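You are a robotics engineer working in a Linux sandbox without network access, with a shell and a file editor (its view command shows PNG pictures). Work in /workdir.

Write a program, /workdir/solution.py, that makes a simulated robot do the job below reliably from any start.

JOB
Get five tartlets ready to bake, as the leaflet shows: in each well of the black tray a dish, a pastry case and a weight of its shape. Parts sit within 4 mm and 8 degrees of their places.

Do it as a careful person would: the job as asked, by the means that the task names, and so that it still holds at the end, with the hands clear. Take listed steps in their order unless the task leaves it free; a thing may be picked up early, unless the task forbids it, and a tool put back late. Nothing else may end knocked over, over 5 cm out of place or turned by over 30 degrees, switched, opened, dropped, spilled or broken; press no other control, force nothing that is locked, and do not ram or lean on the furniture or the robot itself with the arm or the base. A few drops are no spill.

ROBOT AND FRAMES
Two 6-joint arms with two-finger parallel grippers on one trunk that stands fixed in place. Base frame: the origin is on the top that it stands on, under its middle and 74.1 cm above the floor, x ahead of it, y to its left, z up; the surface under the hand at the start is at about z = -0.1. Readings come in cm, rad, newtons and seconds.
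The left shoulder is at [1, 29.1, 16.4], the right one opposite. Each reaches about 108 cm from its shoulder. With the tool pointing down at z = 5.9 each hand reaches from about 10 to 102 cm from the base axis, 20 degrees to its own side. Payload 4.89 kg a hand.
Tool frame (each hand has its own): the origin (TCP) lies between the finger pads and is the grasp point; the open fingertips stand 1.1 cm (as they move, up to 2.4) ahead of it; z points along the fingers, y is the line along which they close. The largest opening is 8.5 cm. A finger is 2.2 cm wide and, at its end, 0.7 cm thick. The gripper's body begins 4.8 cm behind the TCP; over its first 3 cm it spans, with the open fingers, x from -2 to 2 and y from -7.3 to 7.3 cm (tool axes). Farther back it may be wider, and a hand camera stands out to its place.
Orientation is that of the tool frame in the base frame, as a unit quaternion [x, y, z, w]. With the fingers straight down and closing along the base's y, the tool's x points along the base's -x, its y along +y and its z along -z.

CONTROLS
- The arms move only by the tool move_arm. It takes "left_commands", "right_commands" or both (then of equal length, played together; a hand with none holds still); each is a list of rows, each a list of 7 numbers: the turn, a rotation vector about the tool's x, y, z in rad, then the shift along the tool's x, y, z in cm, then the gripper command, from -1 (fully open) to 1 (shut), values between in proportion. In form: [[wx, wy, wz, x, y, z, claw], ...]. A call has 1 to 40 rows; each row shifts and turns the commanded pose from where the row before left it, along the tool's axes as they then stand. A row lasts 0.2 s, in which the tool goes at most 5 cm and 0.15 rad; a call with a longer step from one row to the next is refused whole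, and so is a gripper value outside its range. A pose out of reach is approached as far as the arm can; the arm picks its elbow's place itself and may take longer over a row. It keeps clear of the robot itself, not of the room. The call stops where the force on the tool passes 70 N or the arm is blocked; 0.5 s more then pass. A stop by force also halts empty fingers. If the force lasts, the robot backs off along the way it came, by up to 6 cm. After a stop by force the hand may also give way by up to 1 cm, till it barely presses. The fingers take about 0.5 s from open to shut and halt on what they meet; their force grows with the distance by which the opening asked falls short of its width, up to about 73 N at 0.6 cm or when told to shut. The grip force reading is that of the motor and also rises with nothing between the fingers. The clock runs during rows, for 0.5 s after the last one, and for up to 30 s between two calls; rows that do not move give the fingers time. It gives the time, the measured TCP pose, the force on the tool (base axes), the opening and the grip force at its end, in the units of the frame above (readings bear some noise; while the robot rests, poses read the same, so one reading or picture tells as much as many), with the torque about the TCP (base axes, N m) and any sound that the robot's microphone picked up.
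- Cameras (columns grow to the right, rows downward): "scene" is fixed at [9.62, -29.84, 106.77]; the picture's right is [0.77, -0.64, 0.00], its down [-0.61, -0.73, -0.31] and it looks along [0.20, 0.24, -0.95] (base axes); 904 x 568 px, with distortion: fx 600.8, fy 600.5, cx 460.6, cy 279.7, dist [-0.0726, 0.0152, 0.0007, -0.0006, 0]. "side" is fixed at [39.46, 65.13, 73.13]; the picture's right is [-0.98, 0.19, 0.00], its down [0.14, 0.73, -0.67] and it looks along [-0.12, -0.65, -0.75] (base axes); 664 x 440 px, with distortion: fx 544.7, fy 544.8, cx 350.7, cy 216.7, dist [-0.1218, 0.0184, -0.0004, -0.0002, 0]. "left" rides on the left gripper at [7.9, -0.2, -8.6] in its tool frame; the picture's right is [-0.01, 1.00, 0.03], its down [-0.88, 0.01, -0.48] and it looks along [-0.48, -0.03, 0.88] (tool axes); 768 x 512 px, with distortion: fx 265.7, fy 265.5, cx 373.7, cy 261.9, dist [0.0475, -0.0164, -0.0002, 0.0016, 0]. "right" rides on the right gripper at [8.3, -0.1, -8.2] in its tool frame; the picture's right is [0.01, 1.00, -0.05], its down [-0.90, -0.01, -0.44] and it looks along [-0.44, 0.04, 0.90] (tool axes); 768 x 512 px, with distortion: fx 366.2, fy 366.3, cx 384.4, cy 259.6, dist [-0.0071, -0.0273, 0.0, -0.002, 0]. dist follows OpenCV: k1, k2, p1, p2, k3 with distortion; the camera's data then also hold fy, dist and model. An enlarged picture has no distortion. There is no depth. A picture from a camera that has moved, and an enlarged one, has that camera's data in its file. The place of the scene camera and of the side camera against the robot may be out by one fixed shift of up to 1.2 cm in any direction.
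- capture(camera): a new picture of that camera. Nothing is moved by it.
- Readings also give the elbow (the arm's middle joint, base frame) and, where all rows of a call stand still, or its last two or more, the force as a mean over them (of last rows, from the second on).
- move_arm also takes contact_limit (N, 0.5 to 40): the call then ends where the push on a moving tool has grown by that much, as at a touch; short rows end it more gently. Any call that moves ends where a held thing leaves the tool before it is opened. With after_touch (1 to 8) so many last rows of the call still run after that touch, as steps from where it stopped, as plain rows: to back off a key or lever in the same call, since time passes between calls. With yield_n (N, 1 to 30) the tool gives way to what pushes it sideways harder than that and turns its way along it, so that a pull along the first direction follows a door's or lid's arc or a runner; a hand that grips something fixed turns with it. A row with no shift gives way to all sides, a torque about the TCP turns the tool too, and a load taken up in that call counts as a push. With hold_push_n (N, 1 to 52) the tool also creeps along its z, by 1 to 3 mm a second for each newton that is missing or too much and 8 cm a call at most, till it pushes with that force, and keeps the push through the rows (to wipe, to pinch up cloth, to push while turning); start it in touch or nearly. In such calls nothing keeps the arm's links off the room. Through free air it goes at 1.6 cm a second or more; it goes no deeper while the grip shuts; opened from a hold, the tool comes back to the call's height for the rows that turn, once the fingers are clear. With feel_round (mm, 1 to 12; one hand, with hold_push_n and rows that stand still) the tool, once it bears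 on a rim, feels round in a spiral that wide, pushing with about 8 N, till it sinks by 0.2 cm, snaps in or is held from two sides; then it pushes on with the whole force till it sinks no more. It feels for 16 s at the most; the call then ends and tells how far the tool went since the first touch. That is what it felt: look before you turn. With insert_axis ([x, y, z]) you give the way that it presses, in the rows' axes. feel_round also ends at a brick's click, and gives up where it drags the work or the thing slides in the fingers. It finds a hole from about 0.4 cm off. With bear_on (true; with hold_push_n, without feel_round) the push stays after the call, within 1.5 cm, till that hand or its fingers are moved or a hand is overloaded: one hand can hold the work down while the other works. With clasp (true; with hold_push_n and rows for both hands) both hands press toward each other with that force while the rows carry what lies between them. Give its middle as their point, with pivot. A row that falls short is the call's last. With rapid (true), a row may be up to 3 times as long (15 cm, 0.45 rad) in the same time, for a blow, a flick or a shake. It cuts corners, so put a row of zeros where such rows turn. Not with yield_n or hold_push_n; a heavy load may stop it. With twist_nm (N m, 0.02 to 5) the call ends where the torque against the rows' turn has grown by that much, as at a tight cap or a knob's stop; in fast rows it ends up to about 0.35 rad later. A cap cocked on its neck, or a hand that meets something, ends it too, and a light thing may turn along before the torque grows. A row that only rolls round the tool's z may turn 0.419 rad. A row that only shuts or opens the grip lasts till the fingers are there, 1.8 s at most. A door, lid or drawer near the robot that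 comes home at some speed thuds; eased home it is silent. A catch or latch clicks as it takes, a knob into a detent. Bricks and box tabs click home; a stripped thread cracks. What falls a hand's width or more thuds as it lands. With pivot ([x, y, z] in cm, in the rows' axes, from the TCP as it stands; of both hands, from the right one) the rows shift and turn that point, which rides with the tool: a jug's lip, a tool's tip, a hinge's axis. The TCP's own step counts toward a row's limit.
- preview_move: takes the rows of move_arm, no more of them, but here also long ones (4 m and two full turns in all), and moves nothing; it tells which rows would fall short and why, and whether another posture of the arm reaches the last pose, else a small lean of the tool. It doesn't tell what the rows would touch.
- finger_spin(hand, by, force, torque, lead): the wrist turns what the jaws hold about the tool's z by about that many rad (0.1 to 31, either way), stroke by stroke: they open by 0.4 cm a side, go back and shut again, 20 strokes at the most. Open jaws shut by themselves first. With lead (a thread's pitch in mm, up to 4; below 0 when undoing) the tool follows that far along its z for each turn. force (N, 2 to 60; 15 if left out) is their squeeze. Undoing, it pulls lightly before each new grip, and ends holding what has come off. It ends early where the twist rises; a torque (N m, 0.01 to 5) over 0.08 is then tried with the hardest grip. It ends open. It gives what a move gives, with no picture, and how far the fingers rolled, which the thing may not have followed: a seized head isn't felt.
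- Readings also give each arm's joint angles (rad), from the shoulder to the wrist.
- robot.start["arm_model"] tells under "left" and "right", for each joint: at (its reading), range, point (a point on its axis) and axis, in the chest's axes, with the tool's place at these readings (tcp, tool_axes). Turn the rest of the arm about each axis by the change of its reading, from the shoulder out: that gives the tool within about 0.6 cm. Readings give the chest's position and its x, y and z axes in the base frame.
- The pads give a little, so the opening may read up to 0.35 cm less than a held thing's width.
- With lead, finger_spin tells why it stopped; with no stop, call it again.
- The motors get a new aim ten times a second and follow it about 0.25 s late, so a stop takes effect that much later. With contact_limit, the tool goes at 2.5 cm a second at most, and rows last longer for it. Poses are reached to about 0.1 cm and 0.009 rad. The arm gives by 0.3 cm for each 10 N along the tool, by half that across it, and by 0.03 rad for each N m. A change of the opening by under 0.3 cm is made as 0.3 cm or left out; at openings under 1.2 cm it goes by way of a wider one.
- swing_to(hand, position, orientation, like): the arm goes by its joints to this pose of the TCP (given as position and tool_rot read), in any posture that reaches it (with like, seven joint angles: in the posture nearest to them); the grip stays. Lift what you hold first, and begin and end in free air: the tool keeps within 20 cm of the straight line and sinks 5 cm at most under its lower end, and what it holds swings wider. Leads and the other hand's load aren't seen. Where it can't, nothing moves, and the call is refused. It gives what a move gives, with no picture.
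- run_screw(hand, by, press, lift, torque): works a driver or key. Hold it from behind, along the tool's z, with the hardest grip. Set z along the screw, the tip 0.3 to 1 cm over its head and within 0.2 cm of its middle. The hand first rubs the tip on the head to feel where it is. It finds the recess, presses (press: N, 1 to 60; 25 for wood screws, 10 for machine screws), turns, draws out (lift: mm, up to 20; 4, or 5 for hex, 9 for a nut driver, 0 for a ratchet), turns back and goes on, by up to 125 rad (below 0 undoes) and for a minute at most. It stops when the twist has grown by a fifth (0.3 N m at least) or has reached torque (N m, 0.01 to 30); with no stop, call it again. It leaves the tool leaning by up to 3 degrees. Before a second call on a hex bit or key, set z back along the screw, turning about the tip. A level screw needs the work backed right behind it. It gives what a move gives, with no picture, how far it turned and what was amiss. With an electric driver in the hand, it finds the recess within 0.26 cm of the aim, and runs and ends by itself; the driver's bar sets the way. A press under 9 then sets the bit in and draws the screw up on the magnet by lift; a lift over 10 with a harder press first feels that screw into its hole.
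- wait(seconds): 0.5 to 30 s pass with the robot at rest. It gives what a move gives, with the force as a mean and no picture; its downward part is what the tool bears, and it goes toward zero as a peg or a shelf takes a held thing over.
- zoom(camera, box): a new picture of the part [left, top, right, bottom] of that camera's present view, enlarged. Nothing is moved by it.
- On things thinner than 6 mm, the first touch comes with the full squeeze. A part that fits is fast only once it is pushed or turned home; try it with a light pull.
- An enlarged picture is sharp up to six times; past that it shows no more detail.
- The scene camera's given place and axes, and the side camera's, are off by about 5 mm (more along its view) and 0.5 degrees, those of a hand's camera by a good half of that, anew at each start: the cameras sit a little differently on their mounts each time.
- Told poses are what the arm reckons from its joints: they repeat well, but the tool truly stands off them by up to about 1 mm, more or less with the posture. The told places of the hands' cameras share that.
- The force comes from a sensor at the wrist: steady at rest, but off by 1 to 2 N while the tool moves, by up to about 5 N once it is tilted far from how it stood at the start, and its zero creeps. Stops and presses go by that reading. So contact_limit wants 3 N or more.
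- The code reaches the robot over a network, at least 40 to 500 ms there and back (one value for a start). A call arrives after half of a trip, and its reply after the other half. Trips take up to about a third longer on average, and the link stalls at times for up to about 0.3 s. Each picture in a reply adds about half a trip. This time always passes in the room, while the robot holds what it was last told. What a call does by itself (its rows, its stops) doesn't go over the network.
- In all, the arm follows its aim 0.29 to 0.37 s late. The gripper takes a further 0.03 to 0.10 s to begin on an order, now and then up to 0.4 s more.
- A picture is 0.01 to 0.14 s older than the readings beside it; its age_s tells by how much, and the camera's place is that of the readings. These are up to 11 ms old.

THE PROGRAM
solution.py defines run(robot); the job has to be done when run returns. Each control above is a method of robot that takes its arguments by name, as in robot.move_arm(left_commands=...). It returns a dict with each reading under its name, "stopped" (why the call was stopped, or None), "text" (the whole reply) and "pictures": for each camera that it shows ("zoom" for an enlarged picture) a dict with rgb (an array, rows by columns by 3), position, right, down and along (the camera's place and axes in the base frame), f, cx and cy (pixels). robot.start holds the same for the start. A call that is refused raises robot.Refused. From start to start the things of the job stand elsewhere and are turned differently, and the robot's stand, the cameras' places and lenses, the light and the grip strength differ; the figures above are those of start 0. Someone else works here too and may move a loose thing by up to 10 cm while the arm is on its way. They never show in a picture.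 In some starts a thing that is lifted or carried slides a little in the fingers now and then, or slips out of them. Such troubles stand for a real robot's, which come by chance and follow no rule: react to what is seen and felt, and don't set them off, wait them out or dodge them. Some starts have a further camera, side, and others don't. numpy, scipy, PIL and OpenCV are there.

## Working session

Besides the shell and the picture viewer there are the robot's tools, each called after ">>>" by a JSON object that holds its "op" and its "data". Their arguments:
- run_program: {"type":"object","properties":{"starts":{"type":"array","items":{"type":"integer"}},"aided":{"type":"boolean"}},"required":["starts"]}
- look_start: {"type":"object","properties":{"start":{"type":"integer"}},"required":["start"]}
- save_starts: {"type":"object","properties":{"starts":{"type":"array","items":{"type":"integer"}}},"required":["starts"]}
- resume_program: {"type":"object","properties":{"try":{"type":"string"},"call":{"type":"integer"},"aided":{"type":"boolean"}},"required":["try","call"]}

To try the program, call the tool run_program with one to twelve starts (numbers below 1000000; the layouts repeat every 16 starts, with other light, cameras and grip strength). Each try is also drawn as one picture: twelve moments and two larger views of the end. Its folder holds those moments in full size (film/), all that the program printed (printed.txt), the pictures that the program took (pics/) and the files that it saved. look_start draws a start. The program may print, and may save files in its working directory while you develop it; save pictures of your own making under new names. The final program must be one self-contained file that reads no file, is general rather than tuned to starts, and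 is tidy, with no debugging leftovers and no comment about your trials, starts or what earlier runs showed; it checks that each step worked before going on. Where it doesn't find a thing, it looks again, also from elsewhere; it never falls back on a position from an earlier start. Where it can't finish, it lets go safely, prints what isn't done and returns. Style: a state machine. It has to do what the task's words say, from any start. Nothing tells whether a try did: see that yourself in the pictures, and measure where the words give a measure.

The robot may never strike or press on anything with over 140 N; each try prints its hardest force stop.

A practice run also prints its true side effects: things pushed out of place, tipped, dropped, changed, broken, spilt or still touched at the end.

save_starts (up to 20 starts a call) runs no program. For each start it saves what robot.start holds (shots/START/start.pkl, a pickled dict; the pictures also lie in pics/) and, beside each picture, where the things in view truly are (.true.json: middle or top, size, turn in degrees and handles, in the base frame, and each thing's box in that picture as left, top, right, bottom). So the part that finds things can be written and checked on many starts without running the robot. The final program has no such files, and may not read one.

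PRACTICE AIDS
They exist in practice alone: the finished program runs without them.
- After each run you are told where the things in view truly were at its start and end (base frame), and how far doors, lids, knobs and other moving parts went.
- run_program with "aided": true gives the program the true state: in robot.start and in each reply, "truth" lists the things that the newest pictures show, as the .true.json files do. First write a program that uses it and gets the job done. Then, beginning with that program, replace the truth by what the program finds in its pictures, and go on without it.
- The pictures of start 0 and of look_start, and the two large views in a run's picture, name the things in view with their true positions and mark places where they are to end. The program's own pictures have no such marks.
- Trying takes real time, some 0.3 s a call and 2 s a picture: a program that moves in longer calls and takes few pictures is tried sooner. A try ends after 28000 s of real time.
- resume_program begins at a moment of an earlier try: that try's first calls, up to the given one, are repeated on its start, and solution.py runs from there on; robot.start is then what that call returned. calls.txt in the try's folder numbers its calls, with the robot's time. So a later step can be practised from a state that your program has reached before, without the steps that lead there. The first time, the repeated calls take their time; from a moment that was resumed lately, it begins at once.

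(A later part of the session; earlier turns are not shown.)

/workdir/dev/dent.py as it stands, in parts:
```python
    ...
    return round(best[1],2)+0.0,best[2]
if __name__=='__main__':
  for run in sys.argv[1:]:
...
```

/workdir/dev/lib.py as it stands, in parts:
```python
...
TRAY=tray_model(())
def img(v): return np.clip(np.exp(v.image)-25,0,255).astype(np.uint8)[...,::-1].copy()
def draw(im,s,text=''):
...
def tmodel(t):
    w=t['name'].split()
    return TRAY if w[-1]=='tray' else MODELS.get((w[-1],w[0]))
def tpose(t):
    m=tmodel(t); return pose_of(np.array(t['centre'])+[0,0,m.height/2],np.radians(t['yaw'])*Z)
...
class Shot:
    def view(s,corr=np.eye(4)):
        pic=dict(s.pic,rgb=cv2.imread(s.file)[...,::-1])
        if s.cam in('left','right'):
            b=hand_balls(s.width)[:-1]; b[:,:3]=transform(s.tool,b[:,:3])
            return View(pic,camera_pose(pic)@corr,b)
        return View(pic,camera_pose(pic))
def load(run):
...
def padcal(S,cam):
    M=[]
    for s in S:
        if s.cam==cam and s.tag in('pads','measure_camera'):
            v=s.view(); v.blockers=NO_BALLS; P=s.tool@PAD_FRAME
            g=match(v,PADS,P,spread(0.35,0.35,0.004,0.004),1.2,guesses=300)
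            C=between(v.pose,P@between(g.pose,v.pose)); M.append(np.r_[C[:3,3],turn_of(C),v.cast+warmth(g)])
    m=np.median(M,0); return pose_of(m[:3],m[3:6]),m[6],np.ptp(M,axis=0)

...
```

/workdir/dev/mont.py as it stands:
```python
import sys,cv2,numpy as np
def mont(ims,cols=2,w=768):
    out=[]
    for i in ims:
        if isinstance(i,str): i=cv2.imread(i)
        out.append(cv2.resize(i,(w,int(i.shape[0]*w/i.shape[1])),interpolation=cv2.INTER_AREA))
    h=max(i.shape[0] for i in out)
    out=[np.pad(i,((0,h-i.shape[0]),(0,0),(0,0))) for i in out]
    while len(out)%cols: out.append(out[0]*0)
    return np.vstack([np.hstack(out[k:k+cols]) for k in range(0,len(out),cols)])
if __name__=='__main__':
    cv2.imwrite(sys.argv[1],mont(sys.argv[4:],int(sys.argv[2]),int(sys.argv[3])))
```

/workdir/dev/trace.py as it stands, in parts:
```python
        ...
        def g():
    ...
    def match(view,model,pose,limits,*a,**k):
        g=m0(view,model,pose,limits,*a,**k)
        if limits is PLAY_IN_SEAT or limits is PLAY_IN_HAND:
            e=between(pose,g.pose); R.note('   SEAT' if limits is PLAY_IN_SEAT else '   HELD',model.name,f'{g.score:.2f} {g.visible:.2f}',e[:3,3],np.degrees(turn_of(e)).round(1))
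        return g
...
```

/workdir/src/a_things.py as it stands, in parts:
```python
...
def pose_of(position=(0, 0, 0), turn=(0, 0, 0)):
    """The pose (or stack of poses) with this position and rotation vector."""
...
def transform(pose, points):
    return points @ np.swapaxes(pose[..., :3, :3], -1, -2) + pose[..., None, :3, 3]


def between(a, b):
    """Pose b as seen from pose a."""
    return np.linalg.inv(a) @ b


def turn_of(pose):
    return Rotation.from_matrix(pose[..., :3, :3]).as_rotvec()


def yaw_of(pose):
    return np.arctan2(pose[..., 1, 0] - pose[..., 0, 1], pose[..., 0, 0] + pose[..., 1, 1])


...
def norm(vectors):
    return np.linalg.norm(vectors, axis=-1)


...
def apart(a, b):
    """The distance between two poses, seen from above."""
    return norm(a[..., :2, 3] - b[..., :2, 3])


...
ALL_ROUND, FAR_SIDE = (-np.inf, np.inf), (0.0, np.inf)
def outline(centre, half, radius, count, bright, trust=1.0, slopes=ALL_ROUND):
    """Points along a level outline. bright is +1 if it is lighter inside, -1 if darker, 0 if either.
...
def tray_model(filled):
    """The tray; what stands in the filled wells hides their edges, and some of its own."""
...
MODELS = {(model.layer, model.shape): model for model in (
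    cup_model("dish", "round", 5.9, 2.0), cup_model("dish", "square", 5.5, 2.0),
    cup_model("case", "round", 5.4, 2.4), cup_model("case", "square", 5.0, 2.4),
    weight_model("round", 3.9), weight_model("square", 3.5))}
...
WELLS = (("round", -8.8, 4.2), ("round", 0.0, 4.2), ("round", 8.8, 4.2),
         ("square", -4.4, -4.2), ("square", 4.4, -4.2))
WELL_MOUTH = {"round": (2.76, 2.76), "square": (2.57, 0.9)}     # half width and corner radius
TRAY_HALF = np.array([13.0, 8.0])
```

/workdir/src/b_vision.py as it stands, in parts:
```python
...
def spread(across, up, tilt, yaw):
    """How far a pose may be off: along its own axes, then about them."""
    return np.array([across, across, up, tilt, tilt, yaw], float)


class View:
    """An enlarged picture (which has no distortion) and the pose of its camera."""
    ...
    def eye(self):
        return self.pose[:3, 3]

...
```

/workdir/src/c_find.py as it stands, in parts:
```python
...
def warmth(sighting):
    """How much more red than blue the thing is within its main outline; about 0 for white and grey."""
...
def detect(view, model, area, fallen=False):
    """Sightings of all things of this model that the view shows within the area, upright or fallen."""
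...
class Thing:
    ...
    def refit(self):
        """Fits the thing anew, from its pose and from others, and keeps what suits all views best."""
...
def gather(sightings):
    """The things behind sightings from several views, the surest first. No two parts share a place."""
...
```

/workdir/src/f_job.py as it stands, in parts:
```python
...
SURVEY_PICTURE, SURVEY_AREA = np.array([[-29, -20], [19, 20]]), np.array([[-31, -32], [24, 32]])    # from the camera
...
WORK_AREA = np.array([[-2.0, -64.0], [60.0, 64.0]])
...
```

>>> {"op": "run_program", "data": {"starts": [88,89,92,93,94,95], "aided": true}}

```text
start 88: the program ran to its end; ended at 893 s after 517 calls; force stops 0; side effects: none; picture: runs/024_start88/film.png
truly, at the start (base frame, cm): tartlet tray middle [27.8, 8.0, 0.4], turned -96.0 degrees; round tartlet dish middle [20.9, -15.9, 1.8], turned 45.0 degrees; round pastry case middle [29.4, -37.7, 2.0], turned 61.0 degrees; round pastry weight middle [42.6, 21.6, 2.7], turned -59.0 degrees; round tartlet dish middle [22.2, 38.8, 1.8], turned -157.0 degrees; round pastry case middle [10.7, -20.3, 1.0], turned -62.0 degrees; round pastry weight middle [42.7, 7.9, 2.7], turned 15.0 degrees; round tartlet dish middle [17.5, 25.0, 0.8], turned -53.0 degrees; round pastry case middle [30.4, 27.1, 2.0], turned 135.0 degrees; round pastry weight middle [40.6, 2.7, 2.7], turned 163.0 degrees; square tartlet dish middle [30.3, -22.6, 1.8], turned 70.0 degrees; square pastry case middle [36.8, 43.4, 2.0], turned -45.0 degrees; square pastry weight middle [41.8, 14.9, 2.7], turned 127.0 degrees; square tartlet dish middle [17.2, 49.0, 0.8], turned -139.0 degrees; square pastry case middle [19.0, -28.4, 2.0], turned -117.0 degrees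; square pastry weight middle [42.0, -6.3, 2.7], turned 137.0 degrees
truly, at the end (base frame, cm): tartlet tray middle [27.8, 8.0, 0.4], turned -96.0 degrees; round tartlet dish middle [30.8, -1.2, 1.2], turned 53.0 degrees; round pastry case middle [30.9, -1.2, 1.8], turned 72.0 degrees; round pastry weight middle [32.8, 16.4, 2.9], turned -65.0 degrees; round tartlet dish middle [31.8, 7.5, 1.2], turned 171.0 degrees; round pastry case middle [31.9, 7.4, 1.8], turned -53.0 degrees; round pastry weight middle [31.8, 7.5, 2.9], turned 7.0 degrees; round tartlet dish middle [32.9, 16.2, 1.2], turned -59.0 degrees; round pastry case middle [32.8, 16.3, 1.8], turned 111.0 degrees; round pastry weight middle [30.8, -1.2, 2.9], turned 157.0 degrees; square tartlet dish middle [23.0, 4.1, 1.2], turned 83.0 degrees; square pastry case middle [24.0, 12.9, 1.8], turned -96.0 degrees; square pastry weight middle [23.9, 12.9, 2.9], turned 174.0 degrees; square tartlet dish middle [24.0, 12.9, 1.2], turned 174.0 degrees; square pastry case middle [23.2, 4.1, 1.8], turned -97.0 degrees; square pastry weight middle [23.2, 4.0, 2.9], turned 170.0 degrees
Setback: the round dish has to be found again: it slipped out of the fingers.
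Setback: the square dish has to be found again: it isn't where it was.
Setback: the square dish didn't go in.
Setback: the square dish didn't go in.
Setback: the square dish has to be found again: it was set down.
Setback: the square case has to be found again: it slipped out of the fingers.
Setback: the round weight has to be found again: it slipped out of the fingers.
Setback: the round weight has to be found again: it slipped out of the fingers.
Setback: the square weight has to be found again: it slipped out of the fingers.
All five tartlets are ready to bake.

start 89: the program ran to its end; ended at 1967 s after 1109 calls; force stops 0; side effects: none; picture: runs/024_start89/film.png
truly, at the start (base frame, cm): tartlet tray middle [26.4, 1.6, 0.3], turned -103.0 degrees; round tartlet dish middle [40.5, 26.7, 1.8], turned 114.0 degrees; round pastry case middle [24.8, -20.1, 2.0], turned -157.0 degrees; round pastry weight middle [41.2, 13.0, 2.7], turned -62.0 degrees; round tartlet dish middle [22.1, -35.3, 1.8], turned -12.0 degrees; round pastry case middle [30.6, -35.5, 2.0], turned -2.0 degrees; round pastry weight middle [40.1, -6.8, 2.7], turned -171.0 degrees; round tartlet dish middle [19.4, 18.4, 0.8], turned -126.0 degrees; round pastry case middle [10.9, -16.2, 1.0], turned -163.0 degrees; round pastry weight middle [37.4, -13.1, 2.7], turned -78.0 degrees; square tartlet dish middle [37.5, 36.6, 1.8], turned -34.0 degrees; square pastry case middle [27.7, 42.2, 2.0], turned 119.0 degrees; square pastry weight middle [40.7, 7.2, 2.7], turned 117.0 degrees; square tartlet dish middle [17.1, 29.3, 0.8], turned 113.0 degrees; square pastry case middle [11.0, -25.2, 1.0], turned 155.0 degrees; square pastry weight middle [41.6, 1.1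, 2.7], turned -40.0 degrees
truly, at the end (base frame, cm): tartlet tray middle [26.4, 1.6, 0.3], turned -103.0 degrees; round tartlet dish middle [30.6, 0.8, 1.2], turned 113.0 degrees; round pastry case middle [30.5, 0.8, 1.7], turned -162.0 degrees; round pastry weight middle [32.3, 9.4, 2.8], turned 18.0 degrees; round tartlet dish middle [28.6, -8.0, 1.2], turned 4.0 degrees; round pastry case middle [28.6, -8.1, 1.7], turned 0.0 degrees; round pastry weight middle [28.5, -8.0, 2.8], turned 62.0 degrees; round tartlet dish middle [32.3, 9.2, 1.2], turned -124.0 degrees; round pastry case middle [32.3, 9.3, 1.7], turned -162.0 degrees; round pastry weight middle [30.4, 0.9, 2.8], turned -75.0 degrees; square tartlet dish middle [23.3, 6.8, 1.2], turned -102.0 degrees; square pastry case middle [23.2, 6.7, 1.7], turned 168.0 degrees; square pastry weight middle [23.3, 6.8, 2.8], turned 167.0 degrees; square tartlet dish middle [21.4, -1.9, 1.2], turned 77.0 degrees; square pastry case middle [21.4, -1.8, 1.7], turned 167.0 degrees; square pastry weight middle [21.2, -1.8, 2.8], turned -13.0 degrees
.
Setback: the round case has to be found again: no hand can get at it.
Setback: the round weight has to be found again: it slipped out of the fingers.
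Setback: the round weight has to be found again: it slipped out of the fingers.
Setback: the round weight has to be found again: the fingers didn't get round it.
Setback: the round weight has to be found again: the fingers didn't get round it.
Setback: a part seems to have left its place.
Setback: the round weight has to be found again: the fingers didn't get round it.
Setback: the round weight has to be found again: the fingers didn't get round it.
Setback: the round weight has to be found again: the fingers didn't get round it.
Setback: the round weight has to be found again: the fingers didn't get round it.
Setback: a part seems to have left its place.
Setback: the round case stands otherwise than thought.
Setback: the round weight has to be found again: the fingers didn't get round it.
Setback: the round weight has to be found again: it was set down.
Setback: the round weight has to be found again: the fingers didn't get round it.
Setback: the round weight has to be found again: the fingers didn't get round it.
Setback: the round weight has to be found again: the fingers didn't get round it.
Setback: the round weight has to be found again: the fingers didn't get round it.
Setback: the round weight has to be found again: the fingers didn't get round it.
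Setback: the round weight has to be found again: the fingers didn't get round it.
Setback: the round weight has to be found again: the fingers didn't get round it.
Setback: the round weight has to be found again: the fingers didn't get round it.
Setback: the round weight has to be found again: the fingers didn't get round it.
Setback: the round weight has to be found again: the fingers didn't get round it.
Setback: the round weight has to be found again: the fingers didn't get round it.
Setback: the round weight has to be found again: the fingers didn't get round it.
Setback: the round weight has to be found again: the fingers didn't get round it.
Setback: the round weight has to be found again: the fingers didn't get round it.
Setback: the round weight has to be found again: the fingers didn't get round it.
Setback: the round weight has to be found again: the fingers didn't get round it.
Setback: the round weight has to be found again: it was set down.
Setback: the round weight has to be found again: it was set down.
All five tartlets are ready to bake.

start 92: the program ran to its end; ended at 270 s after 225 calls; force stops 0; side effects: none; picture: runs/024_start92/film.png
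truly, at the start (base frame, cm): tartlet tray middle [27.5, 8.1, -0.1], turned -96.0 degrees; round tartlet dish middle [40.7, 31.0, 1.0], turned 20.0 degrees; round pastry case middle [37.2, -13.8, 1.2], turned 170.0 degrees; round pastry weight middle [45.8, 20.2, 2.2], turned 79.0 degrees; round tartlet dish middle [26.1, 52.2, 0.8], turned 164.0 degrees; round pastry case middle [13.0, -29.7, 0.5], turned -1.0 degrees; round pastry weight middle [41.2, 5.1, 2.2], turned -165.0 degrees; round tartlet dish middle [27.9, 23.3, 1.4], turned -46.0 degrees; round pastry case middle [25.8, -10.5, 1.5], turned -32.0 degrees; round pastry weight middle [44.9, -5.9, 1.7], turned 83.0 degrees; square tartlet dish middle [31.4, -33.0, 1.3], turned 128.0 degrees; square pastry case middle [38.0, 47.8, 1.5], turned 108.0 degrees; square pastry weight middle [38.2, 20.4, 1.7], turned -106.0 degrees; square tartlet dish middle [21.0, 37.2, 1.0], turned -176.0 degrees; square pastry case middle [15.4, -8.7, 0.5], turned 67.0 degrees; square pastry weight middle [38.4, -2.0, 2.2], turned 149.0 degrees
truly, at the end (base frame, cm): tartlet tray middle [27.5, 8.1, -0.1], turned -96.0 degrees; round tartlet dish middle [40.7, 31.0, 1.0], turned 20.0 degrees; round pastry case middle [37.2, -13.8, 1.2], turned 170.0 degrees; round pastry weight middle [45.8, 20.2, 2.2], turned 79.0 degrees; round tartlet dish middle [32.6, 16.4, 0.7], turned 86.0 degrees; round pastry case middle [13.0, -29.7, 0.5], turned -1.0 degrees; round pastry weight middle [41.2, 5.1, 2.2], turned -165.0 degrees; round tartlet dish middle [27.9, 23.3, 1.4], turned -46.0 degrees; round pastry case middle [25.8, -10.5, 1.5], turned -32.0 degrees; round pastry weight middle [44.9, -5.9, 1.7], turned 83.0 degrees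; square tartlet dish middle [31.4, -33.0, 1.3], turned 128.0 degrees; square pastry case middle [38.0, 47.8, 1.5], turned 108.0 degrees; square pastry weight middle [38.2, 20.4, 1.7], turned -106.0 degrees; square tartlet dish middle [20.4, 37.2, 0.9], turned -178.0 degrees; square pastry case middle [15.4, -8.7, 0.5], turned 67.0 degrees; square pastry weight middle [38.4, -2.0, 2.2], turned 149.0 degrees
Setback: the tray isn't where it was.
Setback: some things are nowhere to be seen.
Setback: some things are nowhere to be seen.
Setback: some things are nowhere to be seen.
Setback: some things are nowhere to be seen.
Setback: some things are nowhere to be seen.
Not done: a round well lacks its case, weight; a round well lacks its dish, case, weight; a round well lacks its dish, case, weight; a square well lacks its dish, case, weight; a square well lacks its dish, case, weight.

start 93: the program ran to its end; ended at 833 s after 491 calls; force stops 0; side effects: none; picture: runs/024_start93/film.png
truly, at the start (base frame, cm): tartlet tray middle [24.5, 6.3, 0.1], turned -91.0 degrees; round tartlet dish middle [32.3, -33.0, 1.6], turned 114.0 degrees; round pastry case middle [23.0, 23.9, 1.8], turned -136.0 degrees; round pastry weight middle [42.9, -4.6, 2.5], turned -71.0 degrees; round tartlet dish middle [21.8, 51.0, 0.6], turned -47.0 degrees; round pastry case middle [22.0, -24.5, 1.8], turned 31.0 degrees; round pastry weight middle [42.1, 3.1, 2.5], turned 147.0 degrees; round tartlet dish middle [31.8, -12.8, 1.6], turned 10.0 degrees; round pastry case middle [14.4, -11.9, 0.8], turned -88.0 degrees; round pastry weight middle [44.9, -9.8, 2.5], turned 168.0 degrees; square tartlet dish middle [38.7, 46.7, 1.2], turned 37.0 degrees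; square pastry case middle [20.2, 35.4, 1.8], turned 32.0 degrees; square pastry weight middle [37.8, 12.9, 2.5], turned -155.0 degrees; square tartlet dish middle [37.2, 36.0, 1.6], turned 38.0 degrees; square pastry case middle [13.6, -25.7, 0.8], turned 178.0 degrees; square pastry weight middle [39.7, 17.2, 2.5], turned -167.0 degrees
truly, at the end (base frame, cm): tartlet tray middle [24.5, 6.3, 0.1], turned -91.0 degrees; round tartlet dish middle [28.4, -2.6, 1.0], turned 126.0 degrees; round pastry case middle [28.8, 15.2, 1.6], turned -135.0 degrees; round pastry weight middle [28.4, -2.6, 2.6], turned -75.0 degrees; round tartlet dish middle [28.8, 15.1, 1.0], turned -48.0 degrees; round pastry case middle [28.4, -2.6, 1.6], turned 30.0 degrees; round pastry weight middle [28.8, 15.2, 2.6], turned 147.0 degrees; round tartlet dish middle [28.6, 6.1, 1.0], turned 8.0 degrees; round pastry case middle [28.5, 6.0, 1.6], turned -92.0 degrees; round pastry weight middle [28.6, 6.0, 2.6], turned 158.0 degrees; square tartlet dish middle [20.1, 2.0, 1.0], turned -2.0 degrees; square pastry case middle [20.4, 10.9, 1.6], turned 89.0 degrees; square pastry weight middle [20.4, 10.8, 2.6], turned -92.0 degrees; square tartlet dish middle [20.4, 10.8, 1.0], turned -2.0 degrees; square pastry case middle [20.1, 2.0, 1.6], turned 178.0 degrees; square pastry weight middle [20.2, 2.0, 2.6], turned 179.0 degrees
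Setback: the square dish has to be found again: it slipped out of the fingers.
Setback: the square case has to be found again: it isn't where it was.
Setback: the square case has to be found again: it slipped out of the fingers.
Setback: the round weight has to be found again: it slipped out of the fingers.
Setback: the square weight has to be found again: it slipped out of the fingers.
Setback: the square weight stands otherwise than thought.
Setback: the square weight has to be found again: it was set down.
All five tartlets are ready to bake.

start 94: the program ran to its end; ended at 643 s after 416 calls; force stops 0; side effects: none; picture: runs/024_start94/film.png
truly, at the start (base frame, cm): tartlet tray middle [29.3, 4.7, 0.4], turned -84.0 degrees; round tartlet dish middle [34.2, 40.5, 1.8], turned 101.0 degrees; round pastry case middle [39.0, -19.0, 2.0], turned 159.0 degrees; round pastry weight middle [41.0, 18.6, 2.7], turned -146.0 degrees; round tartlet dish middle [20.0, 40.3, 1.8], turned 113.0 degrees; round pastry case middle [27.1, -25.9, 2.0], turned -30.0 degrees; round pastry weight middle [41.1, 13.8, 2.7], turned -114.0 degrees; round tartlet dish middle [25.4, 16.9, 1.9], turned -113.0 degrees; round pastry case middle [24.9, -13.6, 2.0], turned 160.0 degrees; round pastry weight middle [44.2, -2.3, 2.7], turned -30.0 degrees; square tartlet dish middle [25.8, 44.3, 1.8], turned -89.0 degrees; square pastry case middle [34.7, -30.0, 2.0], turned -5.0 degrees; square pastry weight middle [42.5, 3.6, 2.7], turned -37.0 degrees; square tartlet dish middle [33.1, 28.1, 1.8], turned -74.0 degrees; square pastry case middle [15.8, -25.0, 1.0], turned 176.0 degrees; square pastry weight middle [47.6, -6.6, 2.7], turned 81.0 degrees
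truly, at the end (base frame, cm): tartlet tray middle [29.3, 4.7, 0.4], turned -84.0 degrees; round tartlet dish middle [34.5, -3.7, 1.2], turned 108.0 degrees; round pastry case middle [33.4, 5.2, 1.8], turned 165.0 degrees; round pastry weight middle [32.5, 14.0, 2.8], turned -129.0 degrees; round tartlet dish middle [33.4, 5.3, 1.2], turned 14.0 degrees; round pastry case middle [34.5, -3.7, 1.8], turned -24.0 degrees; round pastry weight middle [33.4, 5.2, 2.8], turned -124.0 degrees; round tartlet dish middle [32.6, 13.8, 1.2], turned -106.0 degrees; round pastry case middle [32.5, 13.9, 1.8], turned 146.0 degrees; round pastry weight middle [34.4, -3.6, 2.8], turned -40.0 degrees; square tartlet dish middle [24.6, 8.6, 1.2], turned -84.0 degrees; square pastry case middle [25.4, -0.1, 1.8], turned 3.0 degrees; square pastry weight middle [25.6, -0.2, 2.8], turned -87.0 degrees; square tartlet dish middle [25.4, 0.0, 1.2], turned -85.0 degrees; square pastry case middle [24.7, 8.7, 1.8], turned -174.0 degrees; square pastry weight middle [24.7, 8.6, 2.8], turned 96.0 degrees
Setback: the square dish has to be found again: it slipped out of the fingers.
Setback: the round case has to be found again: it slipped out of the fingers.
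Setback: the round weight has to be found again: it slipped out of the fingers.
Setback: the round weight has to be found again: it slipped out of the fingers.
Setback: a part seems to have left its place.
All five tartlets are ready to bake.

start 95: the program ran to its end; ended at 988 s after 554 calls; force stops 0; side effects: none; picture: runs/024_start95/film.png
truly, at the start (base frame, cm): tartlet tray middle [26.6, -7.5, 0.0], turned -82.0 degrees; round tartlet dish middle [30.3, 25.1, 1.4], turned -47.0 degrees; round pastry case middle [37.3, -51.1, 1.6], turned -39.0 degrees; round pastry weight middle [39.3, -2.3, 2.3], turned 151.0 degrees; round tartlet dish middle [24.7, 33.4, 1.4], turned 1.0 degrees; round pastry case middle [32.9, -44.5, 1.6], turned -132.0 degrees; round pastry weight middle [42.1, -8.5, 2.3], turned -159.0 degrees; round tartlet dish middle [26.5, 8.0, 1.5], turned 23.0 degrees; round pastry case middle [19.8, -30.1, 0.6], turned 54.0 degrees; round pastry weight middle [43.1, -18.8, 2.3], turned -102.0 degrees; square tartlet dish middle [32.3, 17.8, 1.4], turned 20.0 degrees; square pastry case middle [36.9, -26.1, 1.6], turned 47.0 degrees; square pastry weight middle [38.3, -7.4, 2.3], turned -84.0 degrees; square tartlet dish middle [12.7, 26.2, 0.4], turned -6.0 degrees; square pastry case middle [19.4, -41.2, 0.6], turned -171.0 degrees; square pastry weight middle [39.8, -14.1, 2.3], turned -116.0 degrees
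truly, at the end (base frame, cm): tartlet tray middle [26.6, -7.5, 0.0], turned -82.0 degrees; round tartlet dish middle [30.9, -6.8, 0.8], turned -53.0 degrees; round pastry case middle [31.9, -15.7, 1.4], turned -15.0 degrees; round pastry weight middle [29.6, 1.9, 2.5], turned 157.0 degrees; round tartlet dish middle [31.9, -15.8, 0.8], turned -6.0 degrees; round pastry case middle [30.9, -6.9, 1.4], turned -110.0 degrees; round pastry weight middle [31.9, -15.6, 2.5], turned -166.0 degrees; round tartlet dish middle [29.8, 1.7, 0.8], turned 17.0 degrees; round pastry case middle [29.7, 1.8, 1.4], turned 62.0 degrees; round pastry weight middle [30.8, -6.9, 2.5], turned -155.0 degrees; square tartlet dish middle [21.9, -3.8, 0.8], turned 8.0 degrees; square pastry case middle [22.9, -12.4, 1.4], turned 8.0 degrees; square pastry weight middle [21.9, -3.6, 2.5], turned -83.0 degrees; square tartlet dish middle [22.9, -12.4, 0.8], turned 8.0 degrees; square pastry case middle [21.8, -3.7, 1.4], turned -172.0 degrees; square pastry weight middle [23.0, -12.5, 2.5], turned 97.0 degrees
Setback: the square dish has to be found again: it slipped out of the fingers.
Setback: the square case has to be found again: it slipped out of the fingers.
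Setback: the square weight has to be found again: it slipped out of the fingers.
Setback: the square weight has to be found again: it was set down.
Setback: the square weight has to be found again: it was set down.
Setback: the square weight has to be found again: it slipped out of the fingers.
Setback: the square weight didn't go in.
Setback: the square weight didn't go in.
Setback: the square weight has to be found again: it was set down.
Setback: the square weight didn't go in.
Setback: the square weight didn't go in.
Setback: the square weight has to be found again: it was set down.
Setback: the square weight didn't go in.
All five tartlets are ready to bake.
```

```bash
cd /workdir/dev && export OMP_NUM_THREADS=1 OPENBLAS_NUM_THREADS=1 && cp -r ../src ../src_v3 && head -19 ../runs/024_start92/notes.txt | cut -c1-180; cat > t2.py <<'E'
from lib import *
L,S=load(sys.argv[1]); cal={c:padcal(S,c) for c in('left','right')}; ims=[]; print({c:(cal[c][0][:3,3],np.degrees(turn_of(cal[c][0])),cal[c][2]) for c in cal})
P=tpose([t for t in L[0]['reply']['truth'] if tmodel(t) is TRAY][0]); k=[i for i,s in enumerate(S) if s.tag=='carry']
for s in [S[k[0]],S[k[1]]]+S[k[1]+2:k[1]+4]:
    v=s.view(cal[s.cam][0]); g=match(v,tray_model(tuple(np.flatnonzero(s.extra['filled']))),P,spread(.3,.1,.002,.02),.5); ims.append(draw(img(v),g,f'{s.i} {s.cam} {g.score:.2f} {g.visible:.2f}'))
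cv2.imwrite('a.png',mont(ims,2,900))
E
python3 t2.py 024_start92
```

```text
[7 t=9] prepare -> SURVEY 
[65 t=89] survey -> CHOOSE missing 0 
[68 t=98] choose -> APPROACH left round dish [26.24 52.43  1.97] tilt 13 cost 0.30 lean 0.00 open 7.6
[71 t=100] approach -> GRASP [26.14 52.43  1.87] tilt 13 scale 1.004 [0.77 0.79 0.84 0.82]
[74 t=106] grasp -> CARRY w 5.85 F 17.1
[77 t=110]    HELD round dish 0.61 1.00 [ 0.29  0.02 -0.1 ] [1.9 0.  0. ]
[77 t=110] carry -> PLACE well 0 inhand [ 0.29  0.02 -0.1 ] [1.92 0.02 0.  ] F 16.1 tray [27.56  8.08  0.31] -96.4 1.003 [[0.57 0.72]]
[81 t=118] place -> CHECK 
[82 t=118]    SEAT round dish 0.80 1.00 [ 0.04 -0.11  0.03] [0.3 0.8 0. ]
[82 t=118] check -> CHOOSE 
[89 t=133] choose -> APPROACH right square dish [20.72 37.18  1.92] tilt 19 cost 1.56 lean 0.70 open 7.2
[92 t=135] approach -> GRASP [20.66 37.14  1.88] tilt 19 scale 1.006 [0.58 0.61 0.66 0.81 0.8 ]
[95 t=142] grasp -> CARRY w 5.47 F 17.6
[98 t=145] SETBACK the tray isn't where it was
[98 t=145] carry -> SURVEY well 4 inhand [0. 0. 0.] [ 0. -0.  0.] F 17.4 tray [27.56  8.08  0.31] -96.4 1.003 [[0.57 0.72]]
[122 t=168] SETBACK some things are nowhere to be seen
[122 t=168] survey -> CHOOSE missing 1 
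[122 t=168] choose -> SURVEY 
[146 t=188] SETBACK some things are nowhere to be seen
{'left': (array([0.37, 0.28, 0.12]), array([-0.02,  0.05,  0.05]), array([0.02, 0.03, 0.01, 0.  , 0.  , 0.  , 0.13])), 'right': (array([-0.13,  0.12, -0.25]), array([-0.05, -0.02, -0.09]), array([0.02, 0.03, 0.06, 0.  , 0.  , 0.  , 0.13]))}
```

View /workdir/dev/a.png

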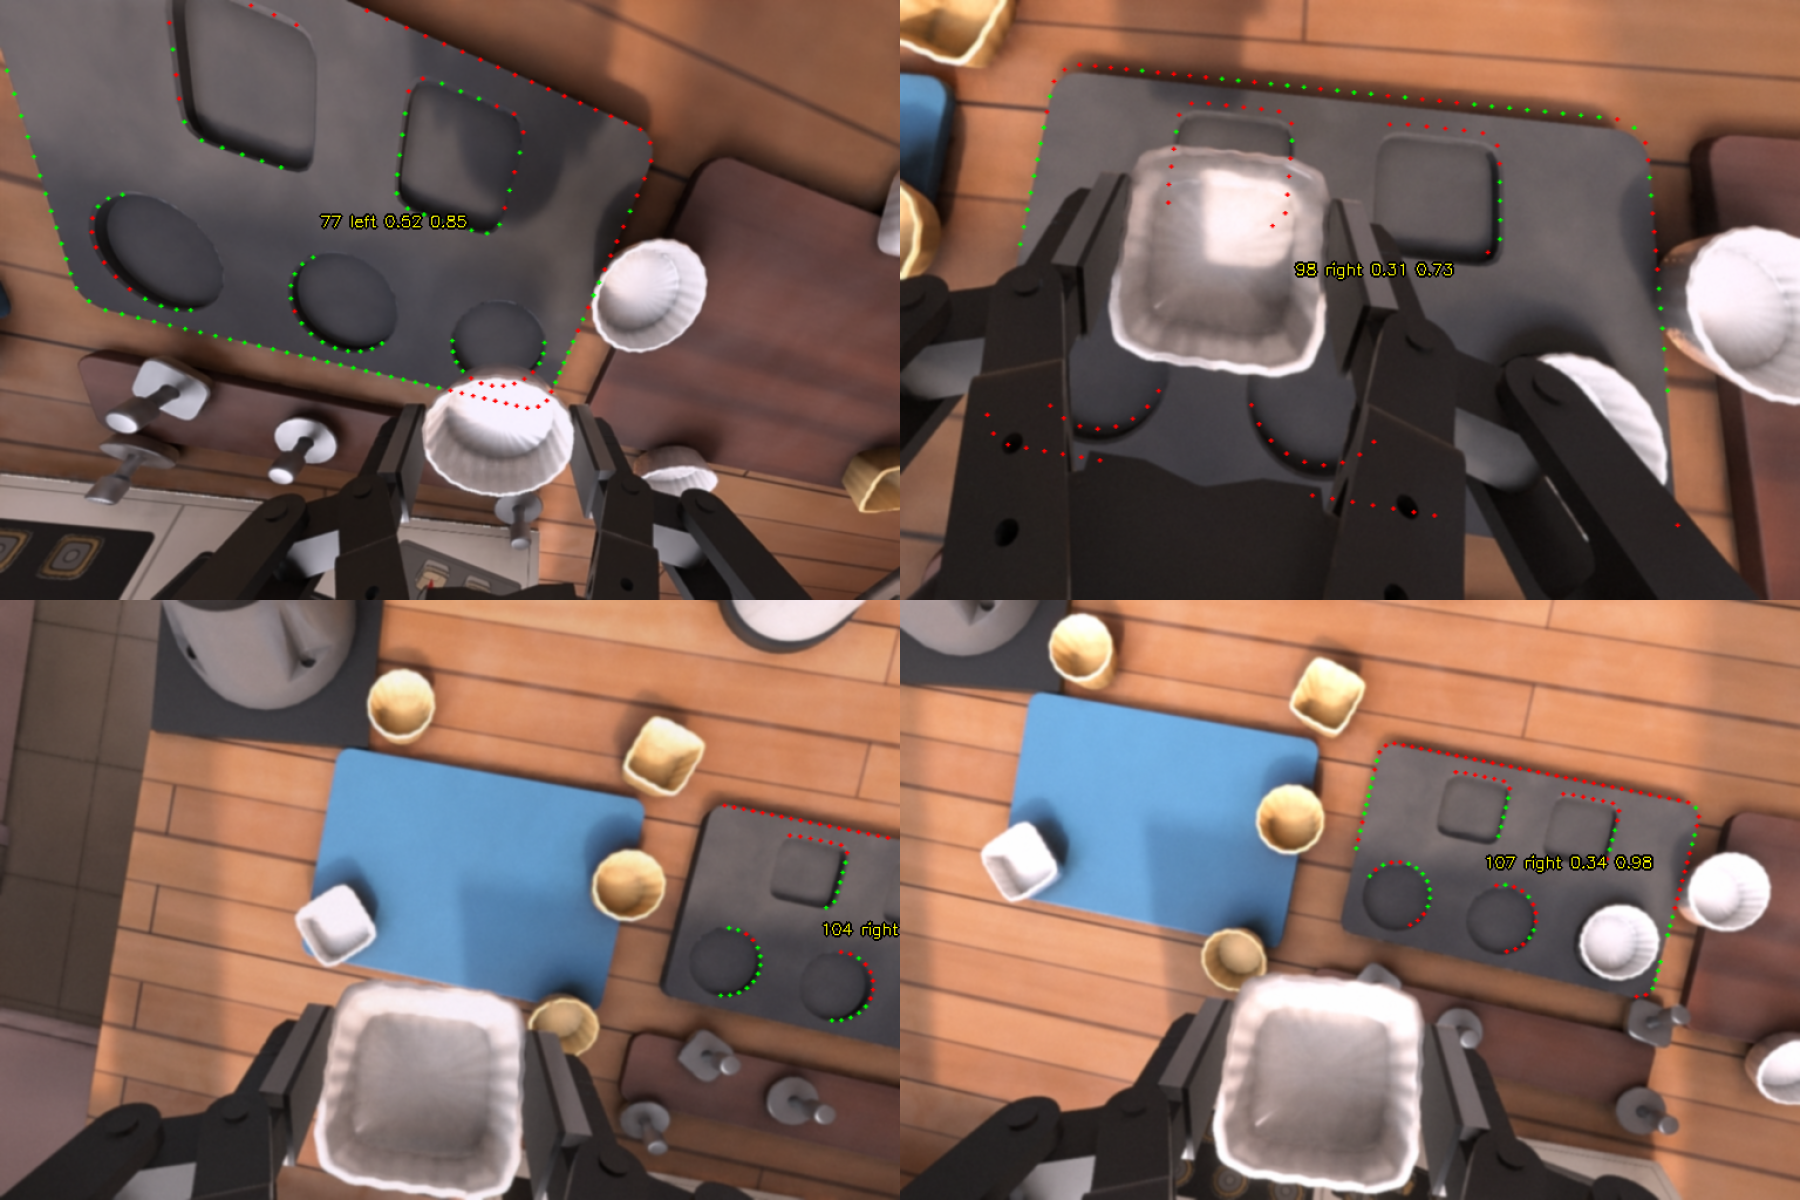

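```bash
cd /workdir/dev && export OMP_NUM_THREADS=1 OPENBLAS_NUM_THREADS=1 && cat > t3.py <<'E'
# dataset of tray views
from lib import *
D=[]; seen=set()
for d in sum((sorted(glob.glob('/workdir/runs/'+p)) for p in ('024*','021*','020*','014*','012*','011*')),[]):
    n=d.split('start')[1]
    if n in seen and n!='92': continue
    L,S=load(d)
    if not L[0]['reply'].get('truth') or not any(s.tag=='pads' for s in S): continue
    seen.add(n); cal={c:padcal(S,c) for c in('left','right')}; cnt={}
    for s in S:
        T=[t for t in s.truth or [] if tmodel(t) is TRAY]
        if s.tag not in('survey','carry','inspect') or not T: continue
        P=tpose(T[0]); cnt[s.tag]=cnt.get(s.tag,0)+1
        if s.tag=='survey' and (cnt[s.tag]>(16 if n=='92' else 6) or abs(s.tool[1,3]-P[1,3])>24): continue
        if s.tag=='carry' and cnt[s.tag]%2 and n!='92' or s.tag=='inspect' and cnt[s.tag]>3: continue
        v=s.view(cal[s.cam][0]); ih=s.extra['in_hand']
        if ih is not None:
            m=MODELS[s.extra['part']]; v.blockers=np.r_[v.blockers,np.c_[transform(s.tool@ih,np.array([[0,0,1.2-m.height]])),1.15*m.half]]
        D.append(dict(n=n,i=s.i,tag=s.tag,file=s.file,pic=s.pic,pose=v.pose,blockers=v.blockers,P=P,filled=tuple(map(int,np.flatnonzero(s.extra['filled'])))))
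pickle.dump(D,open('trays.pkl','wb')); print(len(D),len(seen))
E
cat > t4.py <<'E'
from lib import *
D=pickle.load(open('trays.pkl','rb'))
def mk(ob,wb,wslopes=FAR_SIDE,foot=0,wt=.6):
    def f(filled):
        mouths=[outline((x,y,0),*WELL_MOUTH[shape],24,wb,trust=wt,slopes=wslopes) for well,(shape,x,y) in enumerate(WELLS) if well not in filled]
        e=[outline((0,0,0),TRAY_HALF,1.3,110,ob,slopes=FAR_SIDE),*mouths]
        if foot: e.append(outline((0,0,-1.1),TRAY_HALF,1.3,110,-1,foot,slopes=(-np.inf,0)))
        return replace(tray_model(filled),edges=np.concatenate(e))
    return lru_cache(None)(f)
def chroma(v,k,l):
    w=copy.copy(v); m=v.image.mean(2,keepdims=True); w.image=(l*m+k*(v.image-m)).astype(np.float32); return w
import copy
V={'A cur':(mk(-1,-1),None),'B 0 0':(mk(0,0),None),'C .4 .4':(mk(-.4,-.4),None),'D 0 0 allround':(mk(0,0,ALL_ROUND),None),'E 0 0 foot':(mk(0,0,foot=.8),None),'F chroma':(mk(0,0),(3,.5)),'G chroma foot':(mk(0,0,foot=.8),(3,.5)),'H .4 0 foot':(mk(-.4,0,foot=.8),None)}
def getview(d): return View(dict(d['pic'],rgb=cv2.imread(d['file'])[...,::-1]),d['pose'],d['blockers'])
if __name__=='__main__':
  K=list(V)[int(sys.argv[1])::2]; R={k:[] for k in K}; rng=np.random.default_rng(0)
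  for d in D:
    v=getview(d); P0=d['P']@pose_of(rng.normal(0,[.15,.15,.05]))
    for k in K:
        f,c=V[k]; g=match(chroma(v,*c) if c else v,f(d['filled']),P0,spread(0.4,0.1,0.002,0.03),0.9); e=between(d['P'],g.pose)
        R[k].append((g.score,norm(e[:2,3]),abs(e[2,3]),d['tag']=='survey',d['n']=='92'))
  for k in K:
    a=np.array(R[k])
    for nm,m in (('far',a[:,3]==1),('near',a[:,3]==0)):
        b=a[m]; print(f'{k:15s}',nm,len(b),'score',np.percentile(b[:,0],[0,5,50]),'xy',np.percentile(b[:,1],[50,95,100]),'z',np.percentile(b[:,2],[50,95,100]))
E
python3 t3.py; python3 t4.py 0 > o1 & python3 t4.py 1 > o2; wait; sort o1 o2
```

```text
422 33
A cur           far 99 score [0.21 0.52 0.62] xy [0.13 0.28 0.53] z [0.05 0.13 0.17]
A cur           near 323 score [0.   0.52 0.73] xy [0.1  0.28 0.75] z [0.04 0.11 0.42]
B 0 0           far 99 score [0.54 0.61 0.68] xy [0.13 0.27 0.35] z [0.05 0.13 0.17]
B 0 0           near 323 score [0.   0.63 0.79] xy [0.1  0.24 0.48] z [0.04 0.11 0.42]
C .4 .4         far 99 score [0.53 0.57 0.66] xy [0.13 0.27 0.35] z [0.05 0.13 0.17]
C .4 .4         near 323 score [0.   0.59 0.76] xy [0.1  0.24 0.48] z [0.04 0.11 0.42]
D 0 0 allround  far 99 score [0.47 0.56 0.64] xy [0.14 0.3  0.36] z [0.05 0.16 0.19]
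D 0 0 allround  near 323 score [0.   0.62 0.79] xy [0.1  0.24 0.48] z [0.04 0.11 0.42]
E 0 0 foot      far 99 score [0.58 0.61 0.68] xy [0.12 0.24 0.31] z [0.05 0.15 0.19]
E 0 0 foot      near 323 score [0.   0.63 0.78] xy [0.09 0.23 0.48] z [0.04 0.11 0.42]
F chroma        far 99 score [0.54 0.62 0.71] xy [0.13 0.31 0.56] z [0.06 0.19 0.22]
F chroma        near 323 score [0.   0.67 0.86] xy [0.1  0.25 0.48] z [0.04 0.13 0.41]
G chroma foot   far 99 score [0.59 0.63 0.72] xy [0.12 0.24 0.39] z [0.06 0.19 0.23]
G chroma foot   near 323 score [0.   0.67 0.85] xy [0.1  0.23 0.48] z [0.04 0.13 0.41]
H .4 0 foot     far 99 score [0.55 0.58 0.66] xy [0.12 0.24 0.3 ] z [0.05 0.15 0.19]
H .4 0 foot     near 323 score [0.   0.6  0.76] xy [0.09 0.24 0.48] z [0.04 0.11 0.42]
```

```bash
cd /workdir/dev && export OMP_NUM_THREADS=1 OPENBLAS_NUM_THREADS=1 && cat > t5.py <<'E'
from t4 import *
k=[k for k in V if k[0]==sys.argv[1]][0]; M=V[k][0](()); seen=set(); Wt=[];Wf=[]; E=[]
for d in sum((sorted(glob.glob('/workdir/runs/'+p)) for p in ('024*','021*','020*','014*','012*','011*')),[]):
    n=d.split('start')[1]
    if n in seen: continue
    L,S=load(d)
    if not L[0]['reply'].get('truth') or not any(s.tag=='pads' for s in S): continue
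    seen.add(n); cal={c:padcal(S,c) for c in('left','right')}; G=[]; VV=[s for s in S if s.tag=='survey'][:6]
    P=tpose([t for s in VV for t in s.truth if tmodel(t) is TRAY][-1])
    for s in VV:
        v=s.view(cal[s.cam][0]); v.cast=cal[s.cam][1]; G+=detect(v,M,np.clip(v.eye[:2]+SURVEY_AREA,*WORK_AREA))
    for g in G: (Wt if apart(g.pose,P)<1.5 else Wf).append((warmth(g),g.score,apart(g.pose,P),abs(yaw_of(between(P,g.pose)))))
    T=gather(G); t=T[0]; ev=t.evidence; t.refit(); e=between(P,t.pose); E.append((int(n),ev,T[1].evidence if T[1:] else 0,norm(e[:2,3]),abs(e[2,3]),abs(yaw_of(e))))
E=np.array(E); Wt=np.array(Wt); Wf=np.array(Wf)
print(k,'ev',np.sort(E[:,1])[:5],'false',np.sort(E[:,2])[-5:],'xy',np.sort(E[:,3])[-3:],'z',np.sort(E[:,4])[-3:],'yaw',E[:,5].max().round(2))
print(' true warm',np.percentile(Wt[:,0],[0,5,50,95,100]),'flipped',(Wt[:,3]>1).sum(),len(Wt)); far=Wf[Wf[:,2]>12]; print(' false',len(Wf),'far',len(far),np.sort(np.abs(far[:,0]))[:10],'scores',np.sort(Wf[:,1])[-5:])
E
python3 t5.py E > o1 & python3 t5.py H > o2; wait; cat o1 o2; cat > t6.py <<'E'
from t4 import *
f=V['H .4 0 foot'][0]; R=[]
for d in D:
    if d['tag']!='survey':
        g=match(getview(d),f(d['filled']),d['P'],spread(0.4,0.1,0.002,0.03),0.9); e=between(d['P'],g.pose); g.view=None; R.append((norm(e[:3,3])+(g.score<.5),g,d,e))
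R.sort(key=lambda r:-r[0]); ims=[]
for x,g,d,e in R[:6]:
    print(d['n'],d['i'],d['tag'],round(g.score,2),round(g.visible,2),e[:3,3]); g.view=getview(d); ims.append(draw(img(g.view),g))
print(np.sort([r[1].visible for r in R])[:8])
cv2.imwrite('a.png',mont(ims,3,600))
E
python3 t6.py
```

```text
E 0 0 foot ev [0.66 0.81 0.86 0.9  0.95] false [0.11 0.12 0.14 0.21 0.35] xy [0.19 0.2  0.24] z [0.2  0.23 0.32] yaw 0.01
 true warm [-0.27 -0.19 -0.14 -0.06 -0.03] flipped 0 109
 false 30 far 23 [0.28 0.29 0.3  0.34 0.4  0.42 0.53 0.62 0.63 0.63] scores [0.46 0.47 0.47 0.48 0.49]
H .4 0 foot ev [0.63 0.76 0.81 0.81 0.85] false [0.   0.09 0.09 0.1  0.32] xy [0.19 0.2  0.24] z [0.2  0.23 0.32] yaw 0.01
 true warm [-0.27 -0.19 -0.14 -0.06 -0.03] flipped 0 109
 false 6 far 2 [0.3  1.03] scores [0.44 0.44 0.45 0.45 0.48]
91 433 carry 0.0 0.0 [0. 0. 0.]
85 248 carry 0.0 0.0 [0. 0. 0.]
87 276 carry 0.0 0.0 [0. 0. 0.]
90 96 carry 0.0 0.0 [0. 0. 0.]
61 139 carry 0.0 0.0 [0. 0. 0.]
58 316 carry 0.0 0.0 [0. 0. 0.]
[0.  0.  0.  0.  0.  0.  0.2 0.3]
```

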